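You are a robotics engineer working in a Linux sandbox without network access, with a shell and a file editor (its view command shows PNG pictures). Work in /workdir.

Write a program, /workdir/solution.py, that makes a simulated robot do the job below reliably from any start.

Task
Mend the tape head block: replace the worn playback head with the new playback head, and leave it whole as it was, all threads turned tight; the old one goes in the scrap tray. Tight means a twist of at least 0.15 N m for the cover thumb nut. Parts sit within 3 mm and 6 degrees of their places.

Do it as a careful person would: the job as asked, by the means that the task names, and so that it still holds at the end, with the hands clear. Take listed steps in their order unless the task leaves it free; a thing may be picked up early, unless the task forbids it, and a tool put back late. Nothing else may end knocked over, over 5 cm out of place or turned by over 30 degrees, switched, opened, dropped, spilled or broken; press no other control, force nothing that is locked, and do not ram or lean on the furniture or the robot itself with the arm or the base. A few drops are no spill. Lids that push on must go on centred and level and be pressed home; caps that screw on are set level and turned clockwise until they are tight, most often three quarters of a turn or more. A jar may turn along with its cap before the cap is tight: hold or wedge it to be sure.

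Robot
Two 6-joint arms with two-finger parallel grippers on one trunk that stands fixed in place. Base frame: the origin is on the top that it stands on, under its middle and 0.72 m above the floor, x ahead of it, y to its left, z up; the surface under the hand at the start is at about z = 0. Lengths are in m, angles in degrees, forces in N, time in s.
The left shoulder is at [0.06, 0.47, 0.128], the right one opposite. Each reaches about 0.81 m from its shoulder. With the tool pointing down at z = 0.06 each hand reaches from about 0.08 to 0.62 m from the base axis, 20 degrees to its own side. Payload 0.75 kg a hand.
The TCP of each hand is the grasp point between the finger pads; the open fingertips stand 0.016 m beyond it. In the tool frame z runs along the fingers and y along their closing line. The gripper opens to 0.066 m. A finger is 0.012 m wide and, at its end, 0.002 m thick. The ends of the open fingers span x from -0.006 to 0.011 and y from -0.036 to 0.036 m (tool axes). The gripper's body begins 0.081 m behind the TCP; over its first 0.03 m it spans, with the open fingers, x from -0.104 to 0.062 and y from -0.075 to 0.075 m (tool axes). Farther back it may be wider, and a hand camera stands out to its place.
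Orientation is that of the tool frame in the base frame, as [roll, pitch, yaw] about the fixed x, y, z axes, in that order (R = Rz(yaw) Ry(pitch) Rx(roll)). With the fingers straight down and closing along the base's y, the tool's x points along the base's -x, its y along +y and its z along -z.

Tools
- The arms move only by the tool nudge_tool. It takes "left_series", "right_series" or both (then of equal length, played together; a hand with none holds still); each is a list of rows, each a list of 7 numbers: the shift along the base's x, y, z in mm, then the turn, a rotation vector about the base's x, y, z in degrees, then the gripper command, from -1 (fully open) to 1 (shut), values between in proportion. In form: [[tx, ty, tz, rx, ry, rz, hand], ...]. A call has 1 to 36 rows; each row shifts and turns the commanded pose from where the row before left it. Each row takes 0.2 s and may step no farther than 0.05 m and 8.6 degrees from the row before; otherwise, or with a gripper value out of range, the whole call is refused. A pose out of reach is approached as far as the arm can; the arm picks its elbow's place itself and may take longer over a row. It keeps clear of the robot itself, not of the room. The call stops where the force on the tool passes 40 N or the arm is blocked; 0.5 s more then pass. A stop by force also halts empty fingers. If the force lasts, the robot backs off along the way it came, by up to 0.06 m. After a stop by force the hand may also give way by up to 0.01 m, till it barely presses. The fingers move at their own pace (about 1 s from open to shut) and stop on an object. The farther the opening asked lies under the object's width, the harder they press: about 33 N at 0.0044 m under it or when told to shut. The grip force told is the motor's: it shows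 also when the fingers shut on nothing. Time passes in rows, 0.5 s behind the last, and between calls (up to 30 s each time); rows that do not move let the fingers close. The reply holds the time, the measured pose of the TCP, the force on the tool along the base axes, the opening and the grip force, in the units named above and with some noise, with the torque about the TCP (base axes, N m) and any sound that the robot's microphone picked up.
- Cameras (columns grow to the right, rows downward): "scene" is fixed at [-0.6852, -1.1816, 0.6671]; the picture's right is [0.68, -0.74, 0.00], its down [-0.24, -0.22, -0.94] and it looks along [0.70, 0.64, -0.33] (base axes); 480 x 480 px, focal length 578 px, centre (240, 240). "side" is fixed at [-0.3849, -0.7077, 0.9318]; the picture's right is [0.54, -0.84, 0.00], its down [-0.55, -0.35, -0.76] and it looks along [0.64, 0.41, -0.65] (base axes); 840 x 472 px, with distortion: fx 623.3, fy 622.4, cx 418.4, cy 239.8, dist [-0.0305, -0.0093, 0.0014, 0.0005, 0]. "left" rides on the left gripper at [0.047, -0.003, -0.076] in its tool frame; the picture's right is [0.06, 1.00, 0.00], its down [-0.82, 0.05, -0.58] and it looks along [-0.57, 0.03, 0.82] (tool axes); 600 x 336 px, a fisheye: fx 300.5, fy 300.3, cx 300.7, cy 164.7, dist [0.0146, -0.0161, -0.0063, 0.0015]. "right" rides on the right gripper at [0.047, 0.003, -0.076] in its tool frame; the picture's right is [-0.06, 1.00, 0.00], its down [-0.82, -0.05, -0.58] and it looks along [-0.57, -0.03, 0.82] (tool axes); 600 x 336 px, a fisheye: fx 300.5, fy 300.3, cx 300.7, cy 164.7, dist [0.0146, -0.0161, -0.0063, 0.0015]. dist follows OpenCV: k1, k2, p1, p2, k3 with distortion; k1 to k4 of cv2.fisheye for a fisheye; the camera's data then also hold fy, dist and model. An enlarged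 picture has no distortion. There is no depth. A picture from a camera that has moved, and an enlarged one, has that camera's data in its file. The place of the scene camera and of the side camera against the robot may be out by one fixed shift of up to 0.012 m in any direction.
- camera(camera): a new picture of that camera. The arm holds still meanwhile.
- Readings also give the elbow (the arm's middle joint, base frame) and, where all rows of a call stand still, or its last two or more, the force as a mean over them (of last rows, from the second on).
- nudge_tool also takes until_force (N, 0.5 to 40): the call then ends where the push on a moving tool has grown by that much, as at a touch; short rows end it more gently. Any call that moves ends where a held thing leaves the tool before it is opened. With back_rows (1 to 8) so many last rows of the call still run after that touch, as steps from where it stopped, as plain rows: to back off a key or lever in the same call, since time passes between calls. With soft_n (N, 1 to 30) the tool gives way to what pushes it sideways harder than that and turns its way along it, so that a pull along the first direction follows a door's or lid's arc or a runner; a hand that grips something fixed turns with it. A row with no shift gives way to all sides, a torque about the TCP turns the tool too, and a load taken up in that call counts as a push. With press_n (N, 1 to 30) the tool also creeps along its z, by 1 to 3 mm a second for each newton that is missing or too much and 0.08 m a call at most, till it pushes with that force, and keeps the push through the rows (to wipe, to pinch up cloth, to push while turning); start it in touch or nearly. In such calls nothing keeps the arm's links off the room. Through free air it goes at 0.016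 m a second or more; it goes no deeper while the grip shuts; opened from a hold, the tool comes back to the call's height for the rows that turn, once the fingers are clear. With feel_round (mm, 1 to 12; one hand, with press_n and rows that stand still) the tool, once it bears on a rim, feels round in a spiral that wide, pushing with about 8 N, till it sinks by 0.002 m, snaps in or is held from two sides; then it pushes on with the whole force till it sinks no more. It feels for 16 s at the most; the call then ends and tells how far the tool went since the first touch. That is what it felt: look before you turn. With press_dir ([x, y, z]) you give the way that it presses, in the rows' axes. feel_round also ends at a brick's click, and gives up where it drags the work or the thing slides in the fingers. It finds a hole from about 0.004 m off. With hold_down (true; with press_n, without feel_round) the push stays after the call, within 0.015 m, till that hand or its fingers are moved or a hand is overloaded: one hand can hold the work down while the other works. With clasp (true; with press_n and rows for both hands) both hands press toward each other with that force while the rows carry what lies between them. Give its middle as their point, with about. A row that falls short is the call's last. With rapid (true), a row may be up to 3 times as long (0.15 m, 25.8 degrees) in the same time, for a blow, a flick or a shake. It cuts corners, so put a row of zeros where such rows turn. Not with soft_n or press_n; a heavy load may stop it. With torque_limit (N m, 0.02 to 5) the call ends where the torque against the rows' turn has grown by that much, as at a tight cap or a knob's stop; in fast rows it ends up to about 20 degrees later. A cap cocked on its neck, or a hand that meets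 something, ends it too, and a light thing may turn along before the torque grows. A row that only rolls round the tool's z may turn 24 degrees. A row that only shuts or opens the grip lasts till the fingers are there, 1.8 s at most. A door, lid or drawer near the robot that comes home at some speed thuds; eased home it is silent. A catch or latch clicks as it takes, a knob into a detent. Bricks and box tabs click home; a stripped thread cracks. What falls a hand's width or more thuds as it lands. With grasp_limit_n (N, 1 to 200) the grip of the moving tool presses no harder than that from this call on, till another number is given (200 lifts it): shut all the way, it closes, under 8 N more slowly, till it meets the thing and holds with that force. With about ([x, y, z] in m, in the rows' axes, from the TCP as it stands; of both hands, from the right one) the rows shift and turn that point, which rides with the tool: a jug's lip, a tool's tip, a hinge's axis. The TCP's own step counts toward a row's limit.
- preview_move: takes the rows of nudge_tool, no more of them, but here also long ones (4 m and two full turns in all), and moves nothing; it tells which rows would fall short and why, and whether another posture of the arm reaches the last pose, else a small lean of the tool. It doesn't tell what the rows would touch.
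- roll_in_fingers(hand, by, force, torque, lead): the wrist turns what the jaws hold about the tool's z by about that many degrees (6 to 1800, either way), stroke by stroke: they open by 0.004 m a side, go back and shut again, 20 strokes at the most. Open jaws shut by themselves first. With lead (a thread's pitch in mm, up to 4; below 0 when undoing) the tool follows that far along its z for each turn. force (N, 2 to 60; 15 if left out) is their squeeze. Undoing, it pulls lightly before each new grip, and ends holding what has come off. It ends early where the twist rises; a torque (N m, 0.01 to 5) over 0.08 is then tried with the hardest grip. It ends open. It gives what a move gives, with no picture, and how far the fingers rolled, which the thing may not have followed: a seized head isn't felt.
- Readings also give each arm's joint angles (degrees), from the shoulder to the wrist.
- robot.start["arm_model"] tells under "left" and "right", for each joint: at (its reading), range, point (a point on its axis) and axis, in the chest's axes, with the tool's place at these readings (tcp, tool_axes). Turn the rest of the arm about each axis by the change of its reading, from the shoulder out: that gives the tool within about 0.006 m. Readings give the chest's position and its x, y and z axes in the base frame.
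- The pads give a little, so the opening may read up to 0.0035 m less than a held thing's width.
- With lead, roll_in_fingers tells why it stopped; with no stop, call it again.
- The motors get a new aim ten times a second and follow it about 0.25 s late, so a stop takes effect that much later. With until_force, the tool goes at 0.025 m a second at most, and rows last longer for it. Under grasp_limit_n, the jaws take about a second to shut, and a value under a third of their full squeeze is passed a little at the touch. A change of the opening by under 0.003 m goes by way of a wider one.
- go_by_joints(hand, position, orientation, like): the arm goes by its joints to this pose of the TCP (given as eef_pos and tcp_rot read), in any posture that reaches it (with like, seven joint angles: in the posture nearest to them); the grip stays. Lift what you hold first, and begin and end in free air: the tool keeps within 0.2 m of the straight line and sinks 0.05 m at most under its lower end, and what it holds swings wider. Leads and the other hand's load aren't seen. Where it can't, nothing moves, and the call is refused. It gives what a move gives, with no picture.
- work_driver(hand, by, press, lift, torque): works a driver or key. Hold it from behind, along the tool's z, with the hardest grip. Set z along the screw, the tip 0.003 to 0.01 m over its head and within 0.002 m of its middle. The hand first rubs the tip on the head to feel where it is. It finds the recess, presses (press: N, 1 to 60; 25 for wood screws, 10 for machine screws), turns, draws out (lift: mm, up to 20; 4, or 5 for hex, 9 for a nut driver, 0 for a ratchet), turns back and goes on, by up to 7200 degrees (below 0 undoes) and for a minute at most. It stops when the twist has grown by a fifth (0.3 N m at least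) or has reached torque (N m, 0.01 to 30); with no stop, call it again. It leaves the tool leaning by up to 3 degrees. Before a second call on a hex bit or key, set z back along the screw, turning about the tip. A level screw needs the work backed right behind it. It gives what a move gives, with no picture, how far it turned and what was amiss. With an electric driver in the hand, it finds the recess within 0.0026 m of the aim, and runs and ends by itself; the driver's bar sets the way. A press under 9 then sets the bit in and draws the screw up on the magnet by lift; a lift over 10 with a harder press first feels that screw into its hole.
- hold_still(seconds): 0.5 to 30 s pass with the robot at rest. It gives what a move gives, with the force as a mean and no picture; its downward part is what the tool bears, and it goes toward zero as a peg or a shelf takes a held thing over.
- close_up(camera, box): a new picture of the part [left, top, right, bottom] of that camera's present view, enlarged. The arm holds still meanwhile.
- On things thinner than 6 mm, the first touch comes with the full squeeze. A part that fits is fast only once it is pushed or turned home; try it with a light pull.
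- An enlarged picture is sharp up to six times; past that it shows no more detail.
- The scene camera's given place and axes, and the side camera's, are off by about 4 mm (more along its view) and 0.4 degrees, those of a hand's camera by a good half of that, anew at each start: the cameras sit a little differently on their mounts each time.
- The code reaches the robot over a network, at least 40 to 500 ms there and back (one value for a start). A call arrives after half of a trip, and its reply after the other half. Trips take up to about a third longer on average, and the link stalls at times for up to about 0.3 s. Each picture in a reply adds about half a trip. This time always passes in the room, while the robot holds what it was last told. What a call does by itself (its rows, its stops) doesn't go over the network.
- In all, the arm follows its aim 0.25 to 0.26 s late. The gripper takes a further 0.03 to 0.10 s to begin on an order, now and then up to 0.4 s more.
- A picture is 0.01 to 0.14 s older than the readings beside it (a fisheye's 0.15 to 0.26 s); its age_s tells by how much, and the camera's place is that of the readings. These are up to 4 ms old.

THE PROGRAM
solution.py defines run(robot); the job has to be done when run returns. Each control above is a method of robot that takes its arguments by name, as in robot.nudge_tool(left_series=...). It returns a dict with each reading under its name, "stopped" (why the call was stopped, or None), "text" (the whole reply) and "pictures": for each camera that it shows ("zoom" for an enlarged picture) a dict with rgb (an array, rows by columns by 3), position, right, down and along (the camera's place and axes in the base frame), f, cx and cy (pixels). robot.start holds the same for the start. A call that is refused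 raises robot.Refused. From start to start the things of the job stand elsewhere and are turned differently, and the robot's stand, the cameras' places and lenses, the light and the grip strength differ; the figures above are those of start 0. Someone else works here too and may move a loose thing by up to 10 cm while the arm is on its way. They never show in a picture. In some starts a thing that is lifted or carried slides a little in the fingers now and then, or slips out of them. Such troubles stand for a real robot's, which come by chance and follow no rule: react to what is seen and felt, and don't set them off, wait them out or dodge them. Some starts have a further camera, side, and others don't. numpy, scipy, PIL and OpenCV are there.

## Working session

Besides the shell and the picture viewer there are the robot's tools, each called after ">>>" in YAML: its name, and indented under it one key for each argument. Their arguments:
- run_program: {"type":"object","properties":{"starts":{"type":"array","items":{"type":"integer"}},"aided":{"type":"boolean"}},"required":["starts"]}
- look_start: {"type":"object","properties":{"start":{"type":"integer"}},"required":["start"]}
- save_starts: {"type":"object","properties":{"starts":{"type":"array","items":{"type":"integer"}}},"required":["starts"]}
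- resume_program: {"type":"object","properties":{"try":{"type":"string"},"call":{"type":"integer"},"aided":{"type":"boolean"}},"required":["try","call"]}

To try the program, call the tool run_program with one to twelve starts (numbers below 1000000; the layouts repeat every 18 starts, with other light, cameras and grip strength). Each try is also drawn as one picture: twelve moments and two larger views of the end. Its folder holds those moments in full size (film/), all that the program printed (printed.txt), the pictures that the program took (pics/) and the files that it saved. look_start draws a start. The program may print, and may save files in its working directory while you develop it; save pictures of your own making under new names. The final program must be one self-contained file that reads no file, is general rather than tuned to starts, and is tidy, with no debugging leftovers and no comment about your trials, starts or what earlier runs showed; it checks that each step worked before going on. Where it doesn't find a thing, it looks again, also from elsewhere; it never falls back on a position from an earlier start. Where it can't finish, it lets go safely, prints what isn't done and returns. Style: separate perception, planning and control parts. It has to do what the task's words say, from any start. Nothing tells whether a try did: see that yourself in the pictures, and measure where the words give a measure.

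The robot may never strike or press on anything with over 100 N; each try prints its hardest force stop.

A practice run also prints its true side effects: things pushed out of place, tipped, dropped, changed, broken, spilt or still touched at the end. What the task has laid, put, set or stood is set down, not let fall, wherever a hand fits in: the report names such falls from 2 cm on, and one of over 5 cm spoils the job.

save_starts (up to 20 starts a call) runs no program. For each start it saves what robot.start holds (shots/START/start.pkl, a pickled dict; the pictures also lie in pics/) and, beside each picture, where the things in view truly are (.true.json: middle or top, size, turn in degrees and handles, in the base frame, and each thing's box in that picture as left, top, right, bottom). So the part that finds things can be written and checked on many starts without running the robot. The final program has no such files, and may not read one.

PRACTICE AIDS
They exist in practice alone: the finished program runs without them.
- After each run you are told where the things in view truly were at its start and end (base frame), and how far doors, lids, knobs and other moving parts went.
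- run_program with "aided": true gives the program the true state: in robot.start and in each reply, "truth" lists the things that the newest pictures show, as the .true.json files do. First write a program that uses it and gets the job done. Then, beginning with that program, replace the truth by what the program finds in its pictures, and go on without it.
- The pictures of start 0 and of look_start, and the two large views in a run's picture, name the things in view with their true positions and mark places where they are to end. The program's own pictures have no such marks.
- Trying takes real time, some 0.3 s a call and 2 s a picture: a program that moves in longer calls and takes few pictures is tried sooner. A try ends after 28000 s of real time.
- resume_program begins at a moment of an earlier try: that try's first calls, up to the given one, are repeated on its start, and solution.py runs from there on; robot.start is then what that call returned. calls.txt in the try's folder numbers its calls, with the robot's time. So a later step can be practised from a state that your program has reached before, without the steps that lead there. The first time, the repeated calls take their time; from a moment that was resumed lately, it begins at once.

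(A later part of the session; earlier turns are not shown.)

```bash
cd /workdir; cat dev/new/14_job.py
```

```text
# ======================================================================================================================
# Control: the job
# ======================================================================================================================

class Job:
    """The steps of the repair. Each checks its result, and is begun anew from what is then known if it fails."""
    TRIES = 8
    STROKE = 164.0
    TIGHT = 0.2  # N m beyond the wrist's friction, with a margin over what the nuts need
    TIGHT_ENOUGH = 0.26  # N m at which to stop turning

    def __init__(self, robot):
        self.link, self.bench = Link(robot), Bench()
        limbs = [Limb(side, robot.start, self.bench.world) for side in ('left', 'right')]
        self.terrain = Terrain(self.bench, [limb.chain.shoulder for limb in limbs])
        self.planner = Planner(self.bench, self.terrain, limbs)
        self.hands = Hands(self.link, self.bench, self.planner)
        self.eyes = Eyes(self.bench, self.terrain, self.planner, self.hands)

    def steps(self):
        bench = self.bench
        steps = [('clear the view', self.hands.withdraw), ('find the head block', self.find_block)]
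        steps += [(f'find the {thing.name}', self.locate, thing) for thing in (bench.tray, bench.new)]
        steps += [(f'take off the {part.name}', self.take_off, part)
                  for part in (*bench.nuts, bench.cover, bench.shield)]
        steps += [('put the worn head in the scrap tray', self.scrap, bench.worn)]
        steps += [(f'fit the {part.name}', self.put_on, part) for part in (bench.new, bench.shield, bench.cover)]
        return steps + [(f'tighten the {nut.name}', self.screw_on, nut) for nut in bench.nuts]

    def run(self, steps):
        for index, (name, step, *arguments) in enumerate(steps):
            if not self.attempt(name, step, *arguments):
                print('Not done: ' + '; '.join(name for name, *_ in steps[index:]) + '.')
                break
        else:
            print('The head block is mended.')
        if not self.attempt('free the hands', self.free_hands):
            self.attempt('let go', self.let_go_here)
        self.attempt('clear the hands', self.hands.park)

    def attempt(self, name, step, *arguments):
        for failures in range(self.TRIES):
            try:
                if failures:
                    self.recover()
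                step(*arguments)
                return True
            except Trouble as trouble:
                print(f'Could not {name} yet: {trouble}.')
        return False

    def recover(self):
        """Gets the working hand into free air; unless a part slipped, the planner grows shy of the failed pose."""
        arm = self.hands.arm
        if arm:
            if self.hands.part is None or self.hands.still_holding():
                self.planner.failures.append((arm.side, arm.goal))
            if self.hands.still_holding():
                arm.retreat(raised(arm.pose, self.hands.part.depth + 0.01))
            else:
                arm.set_fingers(max(arm.opening, arm.gap + 6 * MM))
                self.hands.back_off()

    def find_block(self):
        """Surveys the table, finds the block and calibrates both arms on it."""
        self.eyes.survey(self.eyes.LOOKOUTS[0])
        outlook = self.eyes.outlook
        self.terrain.chart(outlook)
        self.locate(self.bench.block)
        for limb in sorted(self.planner.limbs, key=lambda limb: limb is not self.hands.arm.limb):
            self.eyes.calibrate(limb)
        self.terrain.chart(outlook)

    def locate(self, *things):
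        """Finds those of the things that are lost, and looks after what a part may have struck as it fell."""
        for thing in things:
            if thing.state != 'lost':
                continue
            self.free_hands()
            if thing not in self.bench.parts:
                self.eyes.find(thing)
            elif not self.dropped_on_seat(thing):
                self.eyes.find(thing)
                for other in self.bench.in_way_of(thing):
                    self.eyes.review(other)

    def dropped_on_seat(self, part):
        """Tells whether a small part that was lost over its seat has dropped back onto it."""
        if part.last_seen is None or part is self.bench.cover:
            return False
        place = inv(self.bench.pose(self.bench.block) @ part.seat) @ part.last_seen
        if np.linalg.norm(place[:2, 3]) > 0.012:
            return False
        offset = self.eyes.seating(part, flat(0, 0, min(part.depth / 2, 5 * MM)), 5)
        if offset is not None:
            self.bench.mark(part, 'seated', offset)
        return offset is not None

    def free_hands(self):
        if self.hands.arm and self.hands.still_holding():
            self.carry(self.hands.part, self.planner.aside, self.set_down)

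    def let_go_here(self):
        """Lowers the held part onto whatever is under it, as there is no better place for it."""
        if self.hands.still_holding():
            self.hands.lower(raised(self.hands.arm.pose, -self.hands.held_pose[2, 3]))
            self.hands.let_go(14 * MM)

    def carry(self, part, goals, finish, done=lambda part: False):
        """Brings a part to one of the goals for it, setting it down on the way where a new grip is needed."""
        for _ in range(4):
            if part.state != 'held':
                self.locate(part, self.bench.block)
                if done(part):
                    return None
                move = self.planner.next_move(part, self.bench.pose(part), goals(part))
                self.pick(part, move.limb, move.grip)
            move = self.planner.next_move(part, self.hands.held_pose, goals(part), self.hands.hold())
            if move.final:
                return finish(part, move.pose)
            self.set_down(part, move.pose)
        raise Trouble(f'the {part.name} gets no nearer to its place')

    def reach_for(self, part, limb, tool, opening):
        """Brings the tool to a pose in a part's frame; it looks on the way, and again unless the fingers are shut."""
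        bench, arm = self.bench, self.hands.use(limb)
        landmark = bench.block if part.state == 'seated' else part

        def aim(distance):
            return drawn_back(bench.pose(part) @ tool, distance)
        farthest = next((distance for distance in (0.06, 0.05, 0.04)
                         if np.isfinite(self.planner.strain(limb, aim(distance)))), 0.035)
        arm.opening = arm.OPEN
        self.hands.go(aim(farthest))
        self.eyes.confirm(landmark, arm.look())
        arm.set_fingers(opening)
        arm.slide(aim(0.022), 12 * MM)
        if opening:
            self.eyes.confirm(landmark, arm.look())
        arm.settle(aim(0.02), across=0.8 * MM, along=2 * MM)
        arm.slide(aim(0))
        arm.settle(aim(0), across=1.2 * MM, along=1.5 * MM, tries=3)
        return arm

    def pick(self, part, limb, grip):
        seated = part.state == 'seated'
        lift = part.depth - part.rise + 0.012 if seated else 0.022
        arm = self.reach_for(part, limb, grip.pose, grip.width + (8.5 if seated else 14) * MM)
        self.hands.close_on(part, grip)
        arm.slide(raised(arm.pose, lift))
        self.eyes.see_held(arm.look())

    def set_down(self, part, pose, carrier=None):
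        """Lays the held part at a pose on the table, or in the carrier, which may have moved since it was seen."""
        bench, hands, arm = self.bench, self.hands, self.hands.arm
        place = inv(bench.pose(carrier)) @ pose if carrier else pose

        def tool(height):
            return raised(bench.pose(carrier) @ place if carrier else place, height) @ inv(hands.in_hand)
        hands.go(within_reach(arm.chain, tool(0.035)))
        look = arm.look()
        self.eyes.see_held(look)
        if carrier:
            self.eyes.confirm(carrier, look)
        elif not self.eyes.shows_bare(look, part, pose):
            self.terrain.occupy(pose[:3, 3])
            raise Trouble(f'something lies where the {part.name} was to go')
        arm.slide(tool(0.008), 9 * MM)
        if hands.lower(tool(0)) > 3 * MM and hands.lower(tool(0), 5) > 6 * MM:
            self.terrain.occupy(pose[:3, 3])
            raise Trouble(f'the {part.name} met something above the table')
        pose = flat(*(hands.held_pose - pose)[:2, 3]) @ pose
        bench.world.declare(part.name, pose, spread((1.5, 1.5, 0.3), (0.3, 0.3, 2), frame(axes=pose[:3, :3].T)))
        if hands.hold()[1].from_above:
            bench.mark(part, 'loose')
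        else:
            bench.lose(part, pose)
        hands.let_go(14 * MM)

    def ready(self, part):
        """Finds a part and the block, and makes a part that lies badly fit to be taken.

        A cover that has fallen onto its handle is rocked till it can be pinched; a part without room is pushed out.
        """
        planner = self.planner
        for tries in range(6):
            self.locate(part, self.bench.block)
            if part.state != 'loose':
                return
            pose = self.bench.pose(part)
            on_handle = part is self.bench.cover and pose[2, 2] < 0
            cramped = planner.taking(part) > 3.5 * planner.HANDLING
            if not (planner.pinching(part, pose[None])[0] > 3 * planner.HANDLING if on_handle else cramped):
                return
            if on_handle and tries % 3 < 2 and self.rock(part):
                continue
            if not cramped:
                self.carry(part, planner.for_rocking, self.set_down)
            elif not self.push(part):
                return

    def push(self, part):
        """Pushes a part along with the shut fingers; tells whether an arm could do that."""
        way = self.planner.pushing(part)
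        if way is None:
            return False
        limb, tool, shift = way
        arm = self.reach_for(part, limb, tool, 0)
        self.bench.lose(part, frame(shift - 0.01 * unit(shift)) @ self.bench.pose(part))
        arm.slide(frame(shift) @ arm.pose, 4 * MM)
        arm.retreat(frame(-0.01 * unit(shift)) @ drawn_back(arm.pose, 0.05))
        return True

    def rock(self, cover):
        """Presses down one long edge of the cover; tells whether it gave way."""
        press = self.planner.rocking(cover)
        if press is None:
            return False
        arm = self.reach_for(cover, press[0], press[1].pose, 0)
        self.bench.lose(cover, self.bench.pose(cover))
        goal = raised(arm.pose, -0.015)
        arm.descend(goal, FINGERTIPS)
        gave_way = arm.height_over(goal) < 6 * MM
        arm.retreat(raised(arm.pose, 0.05))
        return gave_way

    def take_off(self, part):
        self.ready(part)
        if part in self.bench.nuts and part.state == 'seated':
            self.unscrew(part)
        self.carry(part, self.planner.aside, self.set_down, self.planner.lies_well)

    def scrap(self, part):
        tray = self.bench.tray
        self.locate(self.bench.block, tray, part)
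        if not self.lies_in(part, tray):
            self.ready(part)
            self.carry(part, self.planner.in_tray, lambda part, pose: self.set_down(part, pose, tray))
            self.bench.lose(part, self.bench.world[part.name])
            self.locate(part)
            if not self.lies_in(part, tray):
                raise Trouble(f'the {part.name} lies beside the tray')

    def lies_in(self, part, tray):
        if part.state != 'loose':
            return False
        corners = apply(inv(self.bench.pose(tray)) @ self.bench.pose(part), part.shape.corners)
        return np.all(np.abs(corners[:, :2]) < tray.size[:2] / 2)

    def put_on(self, part, rest=0.0):
        """Puts a part on its seat, where it comes to rest that far above it.

        One that sits wrong is first laid aside and looked at afresh.
        """
        def sits():
            self.check_seating(part)
            distance, angle = apart(flat(0, 0, np.clip(part.rise, 0, rest)), part.offset)
            return distance < 2.8 * MM and (angle < 6 or part in self.bench.nuts)
        self.ready(part)
        if part.state == 'seated':
            if sits():
                return
            self.carry(part, self.planner.aside, self.set_down)
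            self.bench.lose(part, self.bench.world[part.name])
            self.ready(part)
        self.carry(part, self.planner.on_seat, lambda part, pose: self.insert(part, pose, rest))
        if not sits():
            raise Trouble(f'the {part.name} does not sit right')

    def check_seating(self, part):
        offset = self.eyes.seating(part, part.offset, 3)
        if offset is None:
            self.bench.lose(part, self.bench.pose(part))
            raise Trouble(f'the {part.name} is not on its seat')
        self.bench.mark(part, 'seated', offset)

    def insert(self, part, pose, rest):
        """Lines the held part up over its seat, by pictures that show both, and presses it home."""
        bench, hands, arm = self.bench, self.hands, self.hands.arm
        place = raised(inv(bench.pose(bench.block)) @ pose, rest)
        entry = part.depth - rest

        def tool(height):
            return raised(bench.pose(bench.block) @ place, height) @ inv(hands.in_hand)
        for move, height in ((hands.go, 0.015), (arm.slide, 0.003)):
            move(tool(entry + height))
            look = arm.look()
            self.eyes.see_held(look)
            self.eyes.confirm(bench.block, look)
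        arm.settle(tool(entry + 0.003), across=0.35 * MM, along=1.5 * MM, tip=hands.tip)
        height = self.press_home(tool(0), snaps=part is bench.new)
        if height > 3.5 * MM:
            raise Trouble(f'the {part.name} sticks {height:.3f} m above its seat')
        bench.mark(part, 'seated', flat(0, 0, rest))
        hands.let_go(8.5 * MM)

    def press_home(self, tool, snaps):
        """Lowers the held part till it is home, pressing harder and feeling round if need be; gives its height."""
        arm, self.link.sounds = self.hands.arm, ''
        for feel, push in ((False, 0), (False, 7), (True, 0), (False, 14)):
            if feel:
                arm.feel_round()
                tool = raised(arm.pose, -arm.height_over(tool))
            height = self.hands.lower(tool, push)
            if (push and 'snap' in self.link.sounds) if snaps else height < 2.5 * MM:
                break
        return height

    def turn(self, nut, way, rounds, squeeze):
        """Turns a nut, clockwise if the way is 1, in rounds of four strokes, following it along its thread."""
        limb, tool = self.planner.turning(nut, way * self.STROKE)
        arm = self.reach_for(nut, limb, tool, 0.03)
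        for _ in range(rounds):
            arm.strokes(way * self.STROKE, 4, squeeze)
            self.bench.mark(nut, 'seated', flat(0, 0, np.clip(nut.rise - way * 1.6 * MM, 0, THREAD)))
            self.eyes.confirm(self.bench.block, arm.look())
            arm.settle(self.bench.pose(nut) @ tool, across=0.7 * MM, along=1.5 * MM, tries=5)
        return arm

    def unscrew(self, nut):
        if nut.rise < THREAD - 2 * MM:
            self.turn(nut, -1, 2 + int((THREAD - nut.rise) / (1.6 * MM)), 200)
            self.hands.back_off()
            self.check_seating(nut)
            if nut.rise < THREAD - 2 * MM:
                raise Trouble(f'the {nut.name} has not come up its thread')

    def screw_on(self, nut):
        self.put_on(nut, THREAD)
        arm = self.turn(nut, 1, min(1 + int(nut.rise / (1.6 * MM)), 4), 10)
        torque = 0.0
        for _ in range(4):
            if torque < self.TIGHT:
                torque = self.tighten(arm)
        self.hands.back_off()
        self.check_seating(nut)
        if torque < self.TIGHT or nut.rise > 2.5 * MM:
            raise Trouble(f'the {nut.name} took {torque:.2f} N m and stands {nut.rise:.4f} m above the cover')
        print(f'The {nut.name} is tight: {torque:.2f} N m.')

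    def tighten(self, arm):
        """One slow stroke with the hardest grip; gives the highest torque that the nut took."""
        frictions = []
        for _ in range(3):
            arm.roll(3)
            frictions.append(arm.twisting)
        arm.set_fingers(0, grasp_limit_n=200)
        turned, torques = 9, [0.0]
        while turned < self.STROKE - 5 and torques[-1] < self.TIGHT_ENOUGH:
            arm.roll(5)
            turned += 5
            torques.append(arm.twisting - np.mean(frictions))
        arm.set_fingers(0.03)
        arm.roll(-turned)
        return max(torques)


def run(robot):
    job = Job(robot)
    job.run(job.steps())
```

```bash
cd /workdir; cat dev/new/13_eyes.py
```

```text
# ======================================================================================================================
# Control: looking
# ======================================================================================================================

class Eyes:
    """Moves the cameras to find things, and keeps the bench up to date with what they show."""
    LOOKOUTS = ((0.22, 0.2, 0), (0.2, 0.27, -55), (0.24, 0.3, 40))  # x, y and heading of the left hand

    def __init__(self, bench, terrain, planner, hands):
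        self.bench, self.terrain, self.planner, self.hands = bench, terrain, planner, hands
        self.world = bench.world
        self.outlook = []

    def survey(self, lookout):
        """Takes wide pictures of the whole table with both cameras."""
        x, y, heading = lookout
        self.outlook = []
        for limb in self.planner.limbs:
            arm, side = self.hands.use(limb), np.sign(limb.chain.shoulder[1])
            arm.opening = arm.OPEN
            for lean in (-26, -2, 22):
                self.hands.go(hand_pose((x, side * y, 0.3), side * heading, lean))
                self.outlook.append(arm.look(wide=True))
            if limb.table_colour is None:
                limb.table_colour = commonest_colour(self.outlook[-3:])

    def look_at(self, spot, distance, taken=(), limb=None, along=None):
        """Takes a picture of a spot from another side than the looks taken so far, at best along a direction."""
        postures = {key: value for key, value in self.hands.postures().items() if limb in (None, key)}
        limb, pose = self.planner.viewpoint(spot, distance, taken, postures, along)
        arm = self.hands.use(limb)
        arm.opening = arm.OPEN
        self.hands.go(pose)
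        return arm.look()

    def calibrate(self, limb):
        """Measures where a camera sits from the fingers in its pictures, and its arm's errors from the block."""
        block, taken = self.bench.block, []
        for _ in range(2):
            look = self.look_at(apply(self.bench.pose(block), 0.04 * UP), 0.2, taken, limb)
            guess, covariance = self.world.expect(limb.sight_of_fingers)
            look.blocked[:] = False
            fit = search(look, finger_shape(look.gap), guess, 2 * covariance + spread(0.3, 0.02))
            if fit.support > 0.5:
                self.world.learn(limb.sight_of_fingers, Fit(fit.pose, fit.covariance + spread(0.2, 0.05)))
            look.block_fingers(inv(self.world[limb.mount]), look.gap)
            self.confirm(block, look)
            taken.append(look)

    def _follow(self, look, name, shape, model, slacks, sure, gain, screens=()):
        """Updates a pose by a fit near where it is expected, giving it more slack till the fit is sure.

        A fit with more slack counts only if it gains that much support. Tells whether the picture shows the shape.
        """
        guess, covariance = self.world.expect(model)
        best, needed = Fit(guess, covariance), None
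        for slack in slacks:
            fit = search(look, shape, guess, 2 * (covariance + slack) + spread(0.5, 0.2), screens)
            if needed is None or fit.support * min(1, fit.length / (best.length + 1)) > best.support + gain:
                best, needed = fit, slack
            if best.support > sure:
                break
        if best.support > 0.7 * sure:
            self.world.loosen(name, needed)
            self.world.learn(model, best)
            return True
        return False

    def _screens(self, look, thing):
        """The shapes that may hide a thing, with their poses in the camera's frame."""
        screens = [(other.shape, inv(look.camera) @ self.bench.pose(other))
                   for other in self.bench.standing() if other is not thing]
        if self.hands.part:
            screens.append((self.hands.part.shape, inv(self.world[look.limb.mount]) @ self.hands.in_hand))
        return screens

    def track(self, thing, look):
        """Updates a thing's pose from a picture; tells whether the picture shows it about where it was."""
        look.limb.moved_to(look.angles)
        turn = 100 * MM / thing.size.max()
        level = frame(axes=self.world[thing.name][:3, :3].T)
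        slacks = [spread((shift, shift, 0), (0, 0, shift * turn / 1.5), level) for shift in (0.3, 5)]
        model = look.limb.sight_of(thing.name, look.angles)
        sure = 0.66 if thing is self.bench.block else 0.52
        return self._follow(look, thing.name, thing.shape, model, slacks, sure, 0.05, self._screens(look, thing))

    def confirm(self, thing, look):
        if not self.track(thing, look):
            self.bench.lose(thing, self.world[thing.name])
            raise Trouble(f'the {thing.name} is not where it was')

    def review(self, part):
        """Looks whether a loose part is still in its place, and else leaves it to be searched for when it is needed."""
        pose = self.bench.pose(part)
        with suppress(OutOfSight):
            if self.track(part, self.look_at(apply(pose, part.middle), 0.16)):
                return
        self.terrain.occupy(pose[:3, 3])
        self.bench.lose(part, pose)

    def see_held(self, look):
        """Updates the held part's pose, which may have slid in the fingers."""
        self.hands.check_hold()
        pads = inv(self.hands.in_hand) @ PADS
        slacks = [spread((sideways, 0.05, down), (0.1, tilt, 0.1), pads)
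                  for sideways, down, tilt in ((0.15, 0.15, 0.4), (0.7, 4, 1), (3.5, 3.5, 6))]
        self._follow(look, 'held', self.hands.part.shape, look.limb.sight_of_held('held'), slacks, 0.58, 0.24)

    def shows_bare(self, look, part, pose):
        """Whether the picture shows nothing but table where the held part is to lie."""
        corners = apply(pose, part.shape.corners)
        steps = [np.arange(low - 8 * MM, high + 8 * MM, 3 * MM) for low, high in zip(corners.min(0), corners.max(0))]
        points = plane_grid(*steps[:2], 0.0)
        edges, shown = look.at(look.outlines(), points)
        near = part.shape.hides(apply(inv(pose), pose[:3, 3] + UP), apply(inv(pose), points.reshape(-1, 3)), 8 * MM)
        into_part = inv(self.hands.held_pose)
        hidden = part.shape.hides(apply(into_part, look.camera[:3, 3]), apply(into_part, points.reshape(-1, 3)), 4 * MM)
        return np.sum((shown & (edges > 0.5)).ravel() & near & ~hidden) < 12

    def seating(self, part, expected, doubt):
        """A part's pose against its seat, as pictures from two sides show it; None if it is not there.

        The doubt is that in the height, in millimetres, of the pose at which it is expected. A part that also fits
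        its seat turned by a quarter is seen from the front, and counts as turned if that explains the pictures better.
        """
        bench, looks, blocks = self.bench, [], []
        others, turns = bench.block_without(part), range(0, 360, 90) if part.has_front else [0]
        for _ in range(2):
            pose = bench.pose(bench.block) @ part.seat @ expected
            along = pose[:3, 1] if part.has_front and not looks else None
            looks.append(self.look_at(apply(pose, part.middle), 0.15, looks, along=along))
            self.confirm(bench.block, looks[-1])
            blocks.append(inv(looks[-1].camera) @ bench.pose(bench.block))

        def measured(turn):
            fits = []
            start = part.seat @ expected @ flat(0, 0, 0, turn)
            self.world.declare('seating', start, spread((1, 1, doubt), (1.5, 1.5, 3)))
            for look, block in zip(looks, blocks):
                def model(values):
                    return block @ values['seating'], {'seating': np.eye(6)}
                guess, covariance = self.world.expect(model)
                fits.append(search(look, part.shape, guess, covariance + spread(0.4, 0.3), [(others, block)]))
                self.world.learn(model, Fit(fits[-1].pose, fits[-1].covariance + spread(0.2, 0.2)))
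            return sum(fit.evidence for fit in fits) - 6 * bool(turn), fits, inv(part.seat) @ self.world['seating']
        _, fits, offset = max(map(measured, turns), key=lambda result: result[0])
        return offset if np.mean([fit.support for fit in fits]) > 0.4 else None

    def find(self, thing):
        """Looks for a lost thing: where it was last, round about there, and then all over the table."""
        ways, tried = [self._examine] * (thing is not self.bench.cover) + [self._examine_aslant] * bool(thing.blob), []
        for spot in self._leads(thing, tried):
            with suppress(OutOfSight):
                if all(np.linalg.norm(spot - old) > 0.015 for old in tried) and any(way(thing, spot) for way in ways):
                    return
            tried.append(spot)
        raise Trouble(f'the {thing.name} was not found')

    def _floors(self, thing, spot, radius):
        """The heights of the broad level surfaces near a spot that the thing may lie on."""
        bench, floors = self.bench, [0.0]
        if thing in bench.parts and np.linalg.norm((spot - bench.pose(bench.block)[:3, 3])[:2]) < radius + 0.12:
            floors += [0.016] + [0.062] * (bench.cover.state == 'seated')
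        return floors

    def _sweep(self, look, thing, centre, radius, avoided=()):
        heights = self.terrain.known([thing])

        def allowed(points):
            gaps = [np.linalg.norm(points - spot, axis=2) > 0.015 for spot in avoided]
            return np.all([np.abs(heights[self.terrain.cells(points)] - centre[2]) < 0.012, *gaps], 0)
        return Sweep(look, thing, centre, radius, allowed)

    def _leads(self, thing, tried):
        """Spots, on the surface under it, where the thing may be."""
        if thing.last_seen is not None:
            last = apply(thing.last_seen, thing.middle) * [1, 1, 0]
            if thing.lowest(thing.last_seen) < 0.008 or thing is self.bench.cover:
                yield last
            yield from self._leads_round(thing, last, tried, 3)
        for index, lookout in enumerate(self.LOOKOUTS):
            if index or thing.last_seen is not None:
                self.survey(lookout)
            for rank, spot in enumerate(self.terrain.leads(thing, self.outlook)[:3] * [1, 1, 0]):
                yield spot
                if rank == 0:
                    yield from self._leads_round(thing, spot, tried, 2)

    def _leads_round(self, thing, centre, tried, count):
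        """The likeliest spot round a centre, in each of so many looks."""
        taken = []
        with suppress(OutOfSight):
            for _ in range(count):
                taken.append(self.look_at(centre, 0.26, taken))
                found = []
                for floor in self._floors(thing, centre, 0.14):
                    scores, poses = self._sweep(taken[-1], thing, centre + floor * UP, 0.14, tried).places(thing.lies())
                    found.append((scores.max(), apply(poses[scores.argmax()], thing.middle) * [1, 1, 0] + floor * UP))
                score, spot = max(found, key=lambda pair: pair[0])
                if score > 0.012:
                    yield spot

    def _fit_roughly(self, look, thing, pose):
        prior = spread((3, 3, 7), (3.5, 3.5, 4), frame(thing.middle, pose[:3, :3].T))
        return search(look, thing.shape, inv(look.camera) @ pose, prior, self._screens(look, thing))

    def _examine(self, thing, spot):
        """Looks at a spot from three sides, and takes the thing's pose from the pictures if they show it there."""
        size, looks, sweeps, swept = thing.size.max(), [], [], []
        for _ in range(3):
            looks.append(self.look_at(spot + UP * thing.size[2] / 2, 0.13 + 0.55 * size, looks))
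            sweeps.append(self._sweep(looks[-1], thing, spot, 0.025 + 0.45 * size))
            swept.append(sweeps[-1].places(thing.lies()))
            best = swept[-1][1][swept[-1][0].argmax()]
            if len(looks) == 1 and self._fit_roughly(looks[0], thing, best).support < 0.27:
                return False
            spot = np.append(apply(best, thing.middle)[:2], spot[2])
        merit, fits, poses = self._contest(thing, looks, swept)
        if thing in (self.bench.worn, self.bench.new) and np.median([fit.support for fit in fits]) < 0.62:
            leaning = self._contest(thing, looks, [sweep.places(thing.lies(lean=20)) for sweep in sweeps])
            if leaning[0] > merit + 5:
                merit, fits, poses = leaning
        tilt = 4 if poses[0][2, 2] < 0.99 else 0.5 if thing in self.bench.parts else 0.05
        return np.isfinite(merit) and self._adopt(thing, looks, fits, poses, spot[2], tilt)

    def _contest(self, thing, looks, swept):
        """Fits the likeliest of the swept ways to lie; gives the winner's merit, and its fit and pose in each look."""
        scores, poses = zip(*swept)
        total, rivals, results = np.sum(scores, 0), [], []
        for index in np.argsort(-total):
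            distinct = all(apart(poses[0][index], poses[0][other])[1] > 40 for other in rivals)
            if distinct and len(rivals) < 8 and (not rivals or total[index] > 0.6 * total.max()):
                rivals.append(index)
        for index in rivals:
            fits = [self._fit_roughly(look, thing, pose[index]) for look, pose in zip(looks, poses)]
            middle = crossing(looks, [apply(fit.pose, thing.middle) for fit in fits])
            sunk = apply(poses[0][index], thing.middle)[2] - middle[2]
            merit = sum(fit.evidence for fit in fits) + 150 * total[index] - min(excess(sunk - 1.5 * MM, MM), 20)
            if thing.colour and thing is not self.bench.block and max(
                    look.colour_share(thing, fit.pose) for look, fit in zip(looks, fits)) < 0.25:
                merit = -np.inf
            results.append((merit, fits, [pose[index] for pose in poses]))
        return max(results, key=lambda result: result[0])

    def _examine_aslant(self, part, spot):
        """The same for a part that may lean on other things, beginning with the patch of its colour."""
        looks, spot = [], spot + 0.025 * UP
        for _ in range(3):
            looks.append(self.look_at(spot, 0.13 + 0.55 * part.size.max(), looks))
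            agreement, pose = fit_colour(looks, part.colour, part.blob, spot)
            if agreement < 0.1:
                return False
            spot = pose[:3, 3]
        levers = np.maximum(np.roll(part.size, 1), np.roll(part.size, 2))
        prior = spread(3, np.maximum(np.degrees(4.5 * MM / levers), 2), frame(part.middle))
        for _ in range(2):
            rivals = [([search(look, part.shape, inv(look.camera) @ pose @ twin, prior, self._screens(look, part))
                        for look in looks], twin) for twin in part.blob.twins]
            fits, twin = max(rivals, key=lambda rival: sum(fit.evidence for fit in rival[0]))
            poses = [look.camera @ fit.pose for look, fit in zip(looks, fits)]
            pose = poses[np.argmax([fit.evidence for fit in fits])] @ inv(twin)
        return self._adopt(part, looks, fits, poses, 0.0, 4)

    def _adopt(self, thing, looks, fits, poses, floor, tilt):
        """Takes in a thing that was found, with that much doubt in its tilt.

        The looks together tell whether it lies on the floor or on something.
        """
        first = int(np.argmax([fit.support for fit in fits]))
        pose, small = poses[first], thing in self.bench.parts
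        expected = thing.last_seen is not None and apart(thing.last_seen, pose)[0] < 0.03
        least = 0.55 if thing is self.bench.shield else 0.38 if thing.colour or expected else 0.48
        if np.median([fit.support for fit in fits]) < least:
            return False
        level = frame(axes=pose[:3, :3].T)
        self.world.declare(thing.name, pose, spread((20, 20, 7 if small else 0.3), (tilt, tilt, 8), level))
        looks[first].limb.moved_to(looks[first].angles)
        self.world.learn(looks[first].limb.sight_of(thing.name, looks[first].angles), fits[first])
        if not any([self.track(thing, look) for look in looks if look is not looks[first]]):
            return False
        sunk = floor - thing.lowest(self.world[thing.name])
        if small and sunk > -4 * MM:
            on_floor = Fit(raised(self.world[thing.name], sunk), spread((100, 100, 0.3), 30, level))
            self.world.learn(lambda values: (values[thing.name], {thing.name: np.eye(6)}), on_floor)
        middle = apply(self.world[thing.name], thing.middle)
        if small and not thing.blob and self.terrain.known([thing])[self.terrain.cells(middle)] > middle[2]:
            return False
        self.bench.mark(thing, 'loose')
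        self.terrain.explain(thing)
        return True
```

```bash
cd /workdir; cat dev/new/10_plan.py
```

```text
# ======================================================================================================================
# Planning
# ======================================================================================================================

def hand_points(gap):
    """Points on the outside of the hand, in the tool's frame."""
    fingers = np.unique(np.vstack(list(finger_points(gap, FINGER_PIECES[:1], 3))).round(5), axis=0)
    ring = circle(2, sides=20)
    body = ring * np.where(ring[:, :1] < 0, [104, 75], [62, 75])
    rest = [at_height(body * share, -81) for share in (0.4, 0.7, 1)]
    rest += [at_height(body, -111), at_height(ring[::2] * 60, -160), at_height(ring[::2] * 50, -220)]
    return np.vstack([fingers, np.vstack(rest) * MM])


def outline_points(shape):
    return np.vstack([shape.corners, shape.edges[::6, :3]])


def carried(poses, points):
    """The points as each of many poses carries them."""
    poses = np.asarray(poses, np.float32)
    return points.astype(np.float32) @ poses[:, :3, :3].transpose(0, 2, 1) + poses[:, None, :3, 3]


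def nearest(clouds, point):
    """How near each cloud of points comes to the upright line through a point."""
    return np.linalg.norm(clouds[..., :2] - point[:2], axis=2).min(1)


def excess(value, scale):
    """A cost that sets in where the value passes zero."""
    return (np.maximum(value, 0) / scale) ** 2


def within_reach(chain, pose, radius=np.inf):
    """The pose, moved toward the shoulder if the wrist would lie beyond the radius or stretch the arm."""
    wrist = chain.wrist(pose)
    radius = min(radius, np.sqrt(max(chain.span(15) ** 2 - wrist[2] ** 2, 0.01)))
    return flat(*wrist[:2] * min(0.0, radius / np.linalg.norm(wrist[:2]) - 1)) @ pose


def joint_line(chain, vias):
    """Joint angles in small steps along straight lines through the given ones."""
    track = [vias[0]]
    for start, end in zip(vias, vias[1:]):
        distance, angle = apart(chain.forward(start), chain.forward(end))
        count = int(max(distance / 0.012, angle / 5, np.abs(end - start).max() / 5)) + 1
        track += list(np.linspace(start, end, count + 1)[1:])
    return np.array(track)


def paced(chain, track):
    """Joint angles along a track at the pace of the rows, slower up and down than across."""
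    poses = [chain.forward(angles) for angles in track]
    steps = [max(np.linalg.norm((b - a)[:3, 3] / [0.036, 0.036, 0.02]), apart(a, b)[1] / 7.5, 1e-6)
             for a, b in zip(poses, poses[1:])]
    clock = np.cumsum([0] + steps)
    times = np.linspace(0, clock[-1], int(clock[-1]) + 2)[1:]
    return np.column_stack([np.interp(times, clock, joint) for joint in np.transpose(track)])


@dataclass
class Goals:
    """Poses for a part, what each of them costs, and whether they lie on the block."""
    poses: np.ndarray
    costs: np.ndarray
    on_block: bool = False


@dataclass
class Move:
    """The next carry of a part: by which arm and grip, to which pose, and whether that is a goal or a halt."""
    limb: Limb
    grip: Grip
    pose: np.ndarray
    final: bool


class Planner:
    """Chooses arms, grips, places, viewpoints and routes by their cost in reach and nearness to things."""
    HANDLING = 8.0  # the cost of setting a part down and taking it up again
    CARRYING = 5.0  # the cost of a metre
    SHOULDER_ROOM = 0.125  # how far the hand has to stay from the axis of its own shoulder

    def __init__(self, bench, terrain, limbs):
        self.bench, self.terrain, self.limbs = bench, terrain, limbs
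        self.failures = []

    def maps(self, without=()):
        """The heights of what is known, the same grown by a cell, and those of what is feared."""
        known = self.terrain.known(without) + self.terrain.robot
        return known, ndimage.maximum_filter(known, 3), self.terrain.feared()

    @staticmethod
    def strain(limb, tools):
        """The cost of the arm's postures for the tool's poses; infinite out of reach."""
        angles = limb.chain.inverse(tools)
        leeway = limb.chain.leeway(angles)
        cost = excess([20, 15, 32, 20, 25, 25] - leeway, 10).sum(-1) + excess(75 - angles[..., 2], 20)
        return np.where(leeway.min(-1) < 7, np.inf, cost + (angles[..., 3] / 60) ** 2 + (angles[..., 5] / 200) ** 2)

    def walls(self, limb, tools, points, margin):
        """The cost of bringing the hand's points or the forearm near a wall."""
        hand, forearm = (self.terrain.clearance(cloud).min(1) for cloud in (points, limb.chain.forearm(tools)))
        gap = np.minimum(hand, forearm - 0.04) - 2 * margin
        return np.where(gap < -0.02, np.inf, excess(0.035 - gap, 0.015))

    def effort(self, limb, tools, gap, maps, margin=5 * MM):
        """The cost of the tool's poses; infinite where the arm cannot take them or the hand would hit something."""
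        costs = self.strain(limb, tools)
        chosen = np.isfinite(costs)
        points = carried(tools[chosen], hand_points(gap))
        cells = self.terrain.cells(points)
        known, near, feared = ((layer[cells] - points[..., 2]).max(1) for layer in maps)
        costs[chosen] += np.select([known > 0, near > 0], [np.inf, 30], excess(near + margin, margin))
        costs[chosen] += excess(feared + 0.02, 0.025) + self.walls(limb, tools[chosen], points, margin)
        costs[chosen] += excess(0.06 + margin - nearest(points, (0, 0)), 0.012)
        costs[chosen] += excess(self.SHOULDER_ROOM + margin - nearest(points, limb.chain.shoulder), 0.011)
        for side, failed in self.failures:
            if side == limb.side:
                miss = np.sum(((tools - failed)[:, :3] / [0.6, 0.6, 0.6, 0.08]) ** 2, (1, 2))
                costs += 10 * np.exp(-miss)
        return costs

    def handling(self, part, poses, options, on_block):
        """The cost of taking up or setting down the part at each of the poses with each arm and grip."""
        maps = self.maps([part, self.bench.block] if on_block else [part])
        costs = np.full((len(poses), len(options)), np.inf)
        for column, (limb, grip) in enumerate(options):
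            tools = poses @ grip.pose
            chosen = (np.abs(tools[:, 2, 1]) < 0.8) & (tools[:, 2, 2] < -0.55)
            if chosen.any() and (not on_block or grip.from_above and grip.cost < 1):
                tools = tools[chosen]
                clear = raised(tools, part.depth + 0.02) if on_block else drawn_back(tools, 0.04)
                costs[chosen, column] = (self.effort(limb, tools, grip.width + 0.014, maps) + self.strain(limb, clear)
                                         + 4 * (1 + tools[:, 2, 2]) + grip.cost / 2)
        return costs

    def sites(self, part, rests):
        """Poses in which the part can lie on bare table."""
        room = self.terrain.room([part])
        spots = self.terrain.POINTS[::9, ::9][room[::9, ::9] > 0.035]
        reach = np.min([np.linalg.norm((spots - limb.chain.shoulder)[:, :2], axis=1) for limb in self.limbs], 0)
        lies = [flat(0, 0, 0, yaw) @ rest for rest, _ in rests for yaw in range(0, 360, 30)]
        poses = np.array([frame(spot) for spot in spots[reach < 0.58]]).reshape(-1, 1, 4, 4) @ lies
        poses = poses.reshape(-1, 4, 4)
        clearance = room[self.terrain.cells(carried(poses, outline_points(part.shape)[::3]))].min(1)
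        fits = clearance > 0.02
        return Goals(poses[fits], excess(0.06 - clearance[fits], 0.015))

    def aside(self, part):
        """Places for a part until it is needed again, off the ground that both arms reach and from the new head."""
        sites = self.sites(part, part.rests[:1])
        spots = sites.poses[:, :3, 3]
        farther = np.max([np.linalg.norm((spots - limb.chain.shoulder)[:, :2], axis=1) for limb in self.limbs], 0)
        costs = sites.costs + np.minimum(excess(0.7 - farther, 0.08), 2.0)
        if self.bench.new.state == 'loose':
            costs += excess(0.16 - np.linalg.norm(spots - self.bench.pose(self.bench.new)[:3, 3], axis=1), 0.04)
        return Goals(sites.poses, costs)

    def lies_well(self, part):
        """Whether a part stands upright on the table with room around it."""
        if part.state != 'loose':
            return False
        pose = self.bench.pose(part)
        room = self.terrain.room([part])[self.terrain.cells(apply(pose, outline_points(part.shape)))].min()
        return pose[2, 2] > 0.98 and pose[2, 3] < 4 * MM and room > 0.025

    def in_tray(self, part):
        tray = self.bench.pose(self.bench.tray)
        offsets = [(x, y, yaw) for x in (-0.02, 0, 0.02) for y in (-0.012, 0, 0.012) for yaw in range(0, 360, 30)]
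        poses = [tray @ flat(x, y, 4 * MM, yaw) for x, y, yaw in offsets]
        return Goals(np.array(poses), np.array([np.hypot(x, y) / 0.02 for x, y, _ in offsets]))

    def on_seat(self, part):
        seat = self.bench.pose(self.bench.block) @ part.seat
        poses = [seat @ flat(0, 0, 0, yaw) for yaw in (range(0, 360, 15) if part in self.bench.nuts else [0])]
        return Goals(np.array(poses), np.zeros(len(poses)), on_block=True)

    def options(self, holds):
        return [(limb, grip) for limb in self.limbs for grip in holds]

    def pinching(self, cover, poses):
        """The cost of taking the cover by a long edge at each of the poses."""
        pinches = [grip for grip in cover.grips if abs(grip.pose[1, 2]) > 0.9]
        return self.handling(cover, poses, self.options(pinches), False).min(1)

    def taking(self, part):
        """The cost of taking up a loose part."""
        return self.handling(part, self.bench.pose(part)[None], self.options(part.grips), False).min()

    def pushing(self, part):
        """The arm, the tool's pose beside a loose part, and the shift that best pushes it to where it can be taken."""
        pose, maps, rest = self.bench.pose(part), self.maps(), self.maps([part])
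        outline, middle = apply(pose, outline_points(part.shape)), apply(pose, part.middle)
        middle[2] = part.lowest(pose) + 6 * MM
        heights, lengths, choices = np.maximum(rest[0], rest[2]), np.arange(1, 10) * 0.02, []
        for way in unit(at_height(circle(1, sides=24), 0)):
            poses = np.array([frame(length * way) @ pose for length in lengths])
            points = carried(poses, outline_points(part.shape))
            brushes = np.cumsum(np.mean(heights[self.terrain.cells(points)] > points[..., 2] + MM, 1))
            gains = self.handling(part, poses, self.options(part.grips), False).min(1) + 100 * (lengths + brushes)
            shift = min(lengths[gains.argmin()] + 0.02, 0.07) * way
            ahead, aside = (outline - middle) @ way, (outline - middle) @ np.cross(UP, way)
            behind = middle + way * (ahead[np.abs(aside) < 0.01].min() - 0.016)
            tools = np.array([hand_pose(behind, heading, lean) @ inv(PADS) for heading in range(0, 360, 30)
                              for lean in (0, 25, -25)])
            for limb in self.limbs:
                costs = (self.effort(limb, tools, 0, maps) + self.strain(limb, drawn_back(tools, 0.04))
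                         + sum(self.effort(limb, frame(shift * k / 3) @ tools, 0, rest) for k in (1, 2, 3)) / 3)
                choices.append((costs.min() + gains.min(), limb, inv(pose) @ tools[costs.argmin()], shift))
        cost, *choice = min(choices, key=lambda choice: choice[0])
        return choice if np.isfinite(cost) else None

    def for_rocking(self, cover):
        """Places where the cover can lie on its handle, and be rocked and pinched."""
        sites = self.sites(cover, cover.rests[1:2])
        return Goals(sites.poses, sites.costs + self.pinching(cover, sites.poses @ cover_rocked(1)))

    def rocking(self, cover):
        """The arm and the tool's pose that rock the cover on its handle: level if it is not, else fit for a pinch."""
        pose = self.bench.pose(cover)
        if abs(pose[2, 1]) > 0.35:
            side, cost = np.sign(pose[2, 1]), 0.0
        else:
            cost, side = min((self.pinching(cover, (pose @ cover_rocked(side))[None])[0], side) for side in (-1, 1))
        options = self.options(cover_holds((0, side * 19, -7), 180, 0))
        costs = self.handling(cover, pose[None], options, False)[0] + cost
        return options[costs.argmin()] if costs.min() < 2 * self.HANDLING else None

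    def risk(self, part, source, move):
        """The cost of a carry's route; the higher it leads, the worse a slip would be."""
        points = np.vstack([hand_points(move.grip.width), apply(inv(move.grip.pose), outline_points(part.shape))])
        track = self.route(move.limb, *(raised(pose, 0.03) @ move.grip.pose for pose in (source, move.pose)), points)
        return sum(0.03 + excess(move.limb.chain.forward(angles)[2, 3] - 0.12, 0.1) for angles in track)

    def next_move(self, part, source, goals, hold=None):
        """The first carry of the cheapest way to a goal, with up to two halts for a new grip or the other arm."""
        options = self.options(part.grips) + ([hold] if hold else [])
        if hold:
            take = np.append(np.full(len(options) - 1, np.inf), 0.0)
        else:
            take = self.handling(part, source[None], options, part.state == 'seated')[0]

        def way(start, ends):
            return self.CARRYING * np.linalg.norm(ends[:, :2, 3] - start[:2, 3], axis=1)

        def best(costs, poses, final):
            """A route's risk counts against the same arm's moves that end nearby, till those are tried themselves."""
            risks, tried = np.zeros(costs.shape), {}
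            index = np.unravel_index(costs.argmin(), costs.shape)
            while index not in tried and len(tried) < 12 and np.isfinite(costs[index]):
                move = Move(*options[index[1]], poses[index[0]], final)
                risk = self.risk(part, source, move)
                tried[index] = (costs[index] + risk, costs[index], move)
                alike = np.outer(np.exp(-(way(move.pose, poses) / 0.6) ** 2), [arm is move.limb for arm, _ in options])
                risks = np.maximum(risks, risk * alike)
                index = np.unravel_index((costs + risks).argmin(), costs.shape)
            return min(tried.values(), key=lambda choice: choice[0])[1:] if tried else (np.inf, None)

        if not len(goals.poses):
            raise Trouble(f'there is no room for the {part.name}')
        arrive = self.handling(part, goals.poses, options, goals.on_block) + goals.costs[:, None]
        choices = [best(take + arrive + way(source, goals.poses)[:, None], goals.poses, True)]
        for rests, enough in ((part.rests[:1], 2 * self.HANDLING), (part.rests[:5], 4 * self.HANDLING)):
            sites = self.sites(part, rests) if min(cost for cost, _ in choices) > enough else None
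            if sites is None or not len(sites.poses):
                continue
            use, halt = self.handling(part, sites.poses, options, False), sites.costs + self.HANDLING
            onward = (use + arrive.min(0)).min(1) + way(goals.poses[arrive.min(1).argmin()], sites.poses)
            onward = np.minimum(onward, (use + (use + (halt + onward)[:, None]).min(0)).min(1))
            choices.append(best(take + use + (halt + onward + way(source, sites.poses))[:, None], sites.poses, False))
        cost, move = min(choices, key=lambda choice: choice[0])
        if not np.isfinite(cost):
            raise Trouble(f'no arm can take the {part.name} to its place')
        return move

    def turning(self, nut, turn):
        """The arm, and the tool's pose in the nut's frame, from which it best rolls by the turn about the nut."""
        starts = np.array([hand_pose([0, 0, 21 * MM], heading) for heading in range(0, 360, 10)])
        maps, choices = self.maps([self.bench.block]), []
        for limb in self.limbs:
            tools = self.bench.pose(nut) @ starts
            costs = np.mean([self.effort(limb, tools @ flat(0, 0, 0, roll), 0.03, maps) for roll in
                             np.linspace(0, turn, 12)], 0) + self.strain(limb, raised(tools, 0.035))
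            choices.append((costs.min(), limb, starts[costs.argmin()]))
        cost, limb, start = min(choices, key=lambda choice: choice[0])
        if not np.isfinite(cost):
            raise Trouble(f'no arm can turn the {nut.name}')
        return limb, start

    def viewpoint(self, spot, distance, taken, postures, along):
        """An arm and a pose from which its camera sees the spot, from another side than in the looks taken.

        The postures give, for each arm that may be used, its joint angles and the cost of using it. If a level
        direction is given, the camera is to look well along it.
        """
        ray, camera = np.array([-0.37, 0, 0.93]), np.array([0.047, 0, -0.076])
        ways = np.array([(heading, lean, share) for heading in range(0, 360, 20) for lean in (-25, -10, 5, 20, 35)
                         for share in (1, 1.25, 1.6)])
        tools = np.array([hand_pose(spot, heading, lean) @ frame(-camera - share * distance * ray)
                          for heading, lean, share in ways])
        costs = ((ways[:, 1] - 5) / 20) ** 2 + 8 * (ways[:, 2] - 1)
        if along is not None:
            costs += excess(0.45 - tools[:, :3, :3] @ ray @ along, 0.1)
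        for look in taken:
            costs += 8 * np.exp(-np.sum((tools[:, :3, :3] @ ray - unit(spot - look.camera[:3, 3])) ** 2, 1) / 0.5 ** 2)
        maps, choices = self.maps(), []
        for limb, (angles, toll) in postures.items():
            travel = np.abs(limb.chain.inverse(tools) - angles).max(1) / 120
            total = costs + toll + travel + self.effort(limb, tools, 0.066, maps, margin=0.02)
            choices.append((total.min(), limb, tools[total.argmin()]))
        cost, limb, tool = min(choices, key=lambda choice: choice[0])
        if not np.isfinite(cost):
            raise OutOfSight(f'no camera can be brought over {np.round(spot, 2)}')
        return limb, tool

    def route(self, limb, start, goal, points):
        """True joint angles, one set a row, that take the points on the tool low but clear over all things."""
        chain, terrain = limb.chain, self.terrain
        heights = terrain.skyline()
        ends = [chain.inverse(start), chain.inverse(goal)]
        choices = []
        for radius in (np.inf, 0.42, 0.28, 0.2):
            inner = [chain.inverse(within_reach(chain, pose, radius)) for pose in (start, goal)]
            poses = np.array([chain.forward(angles) for angles in joint_line(chain, [ends[0], *inner, ends[1]])])
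            crowded = np.maximum(self.SHOULDER_ROOM - nearest(carried(poses, points), chain.shoulder), 0)
            poses[:, :2, 3] += unit(chain.wrist(poses)[:, :2]) * ndimage.maximum_filter1d(crowded, 5)[:, None]
            cloud = carried(poses, points)
            needed = poses[:, 2, 3] + np.maximum((heights[terrain.cells(cloud)] - cloud[..., 2]).max(1) + 0.015, 0)
            needed = ndimage.maximum_filter1d(needed, 7)
            poses[:, 2, 3] = np.minimum(np.maximum.accumulate(needed), np.maximum.accumulate(needed[::-1])[::-1])
            reached = np.array([within_reach(chain, pose) for pose in poses])
            over = chain.inverse(reached)
            track = np.vstack([joint_line(chain, [ends[0], over[0]]), over, joint_line(chain, [over[-1], ends[1]])])
            cloud = carried(reached, points)
            brushes = np.any(np.maximum(terrain.robot, heights)[terrain.cells(cloud)] > cloud[..., 2], 1).sum()
            track = paced(chain, track)
            choices.append((len(track) + 5 * brushes + 50 * np.any(chain.leeway(track) < 0), track))
        return min(choices, key=lambda choice: choice[0])[1]
```

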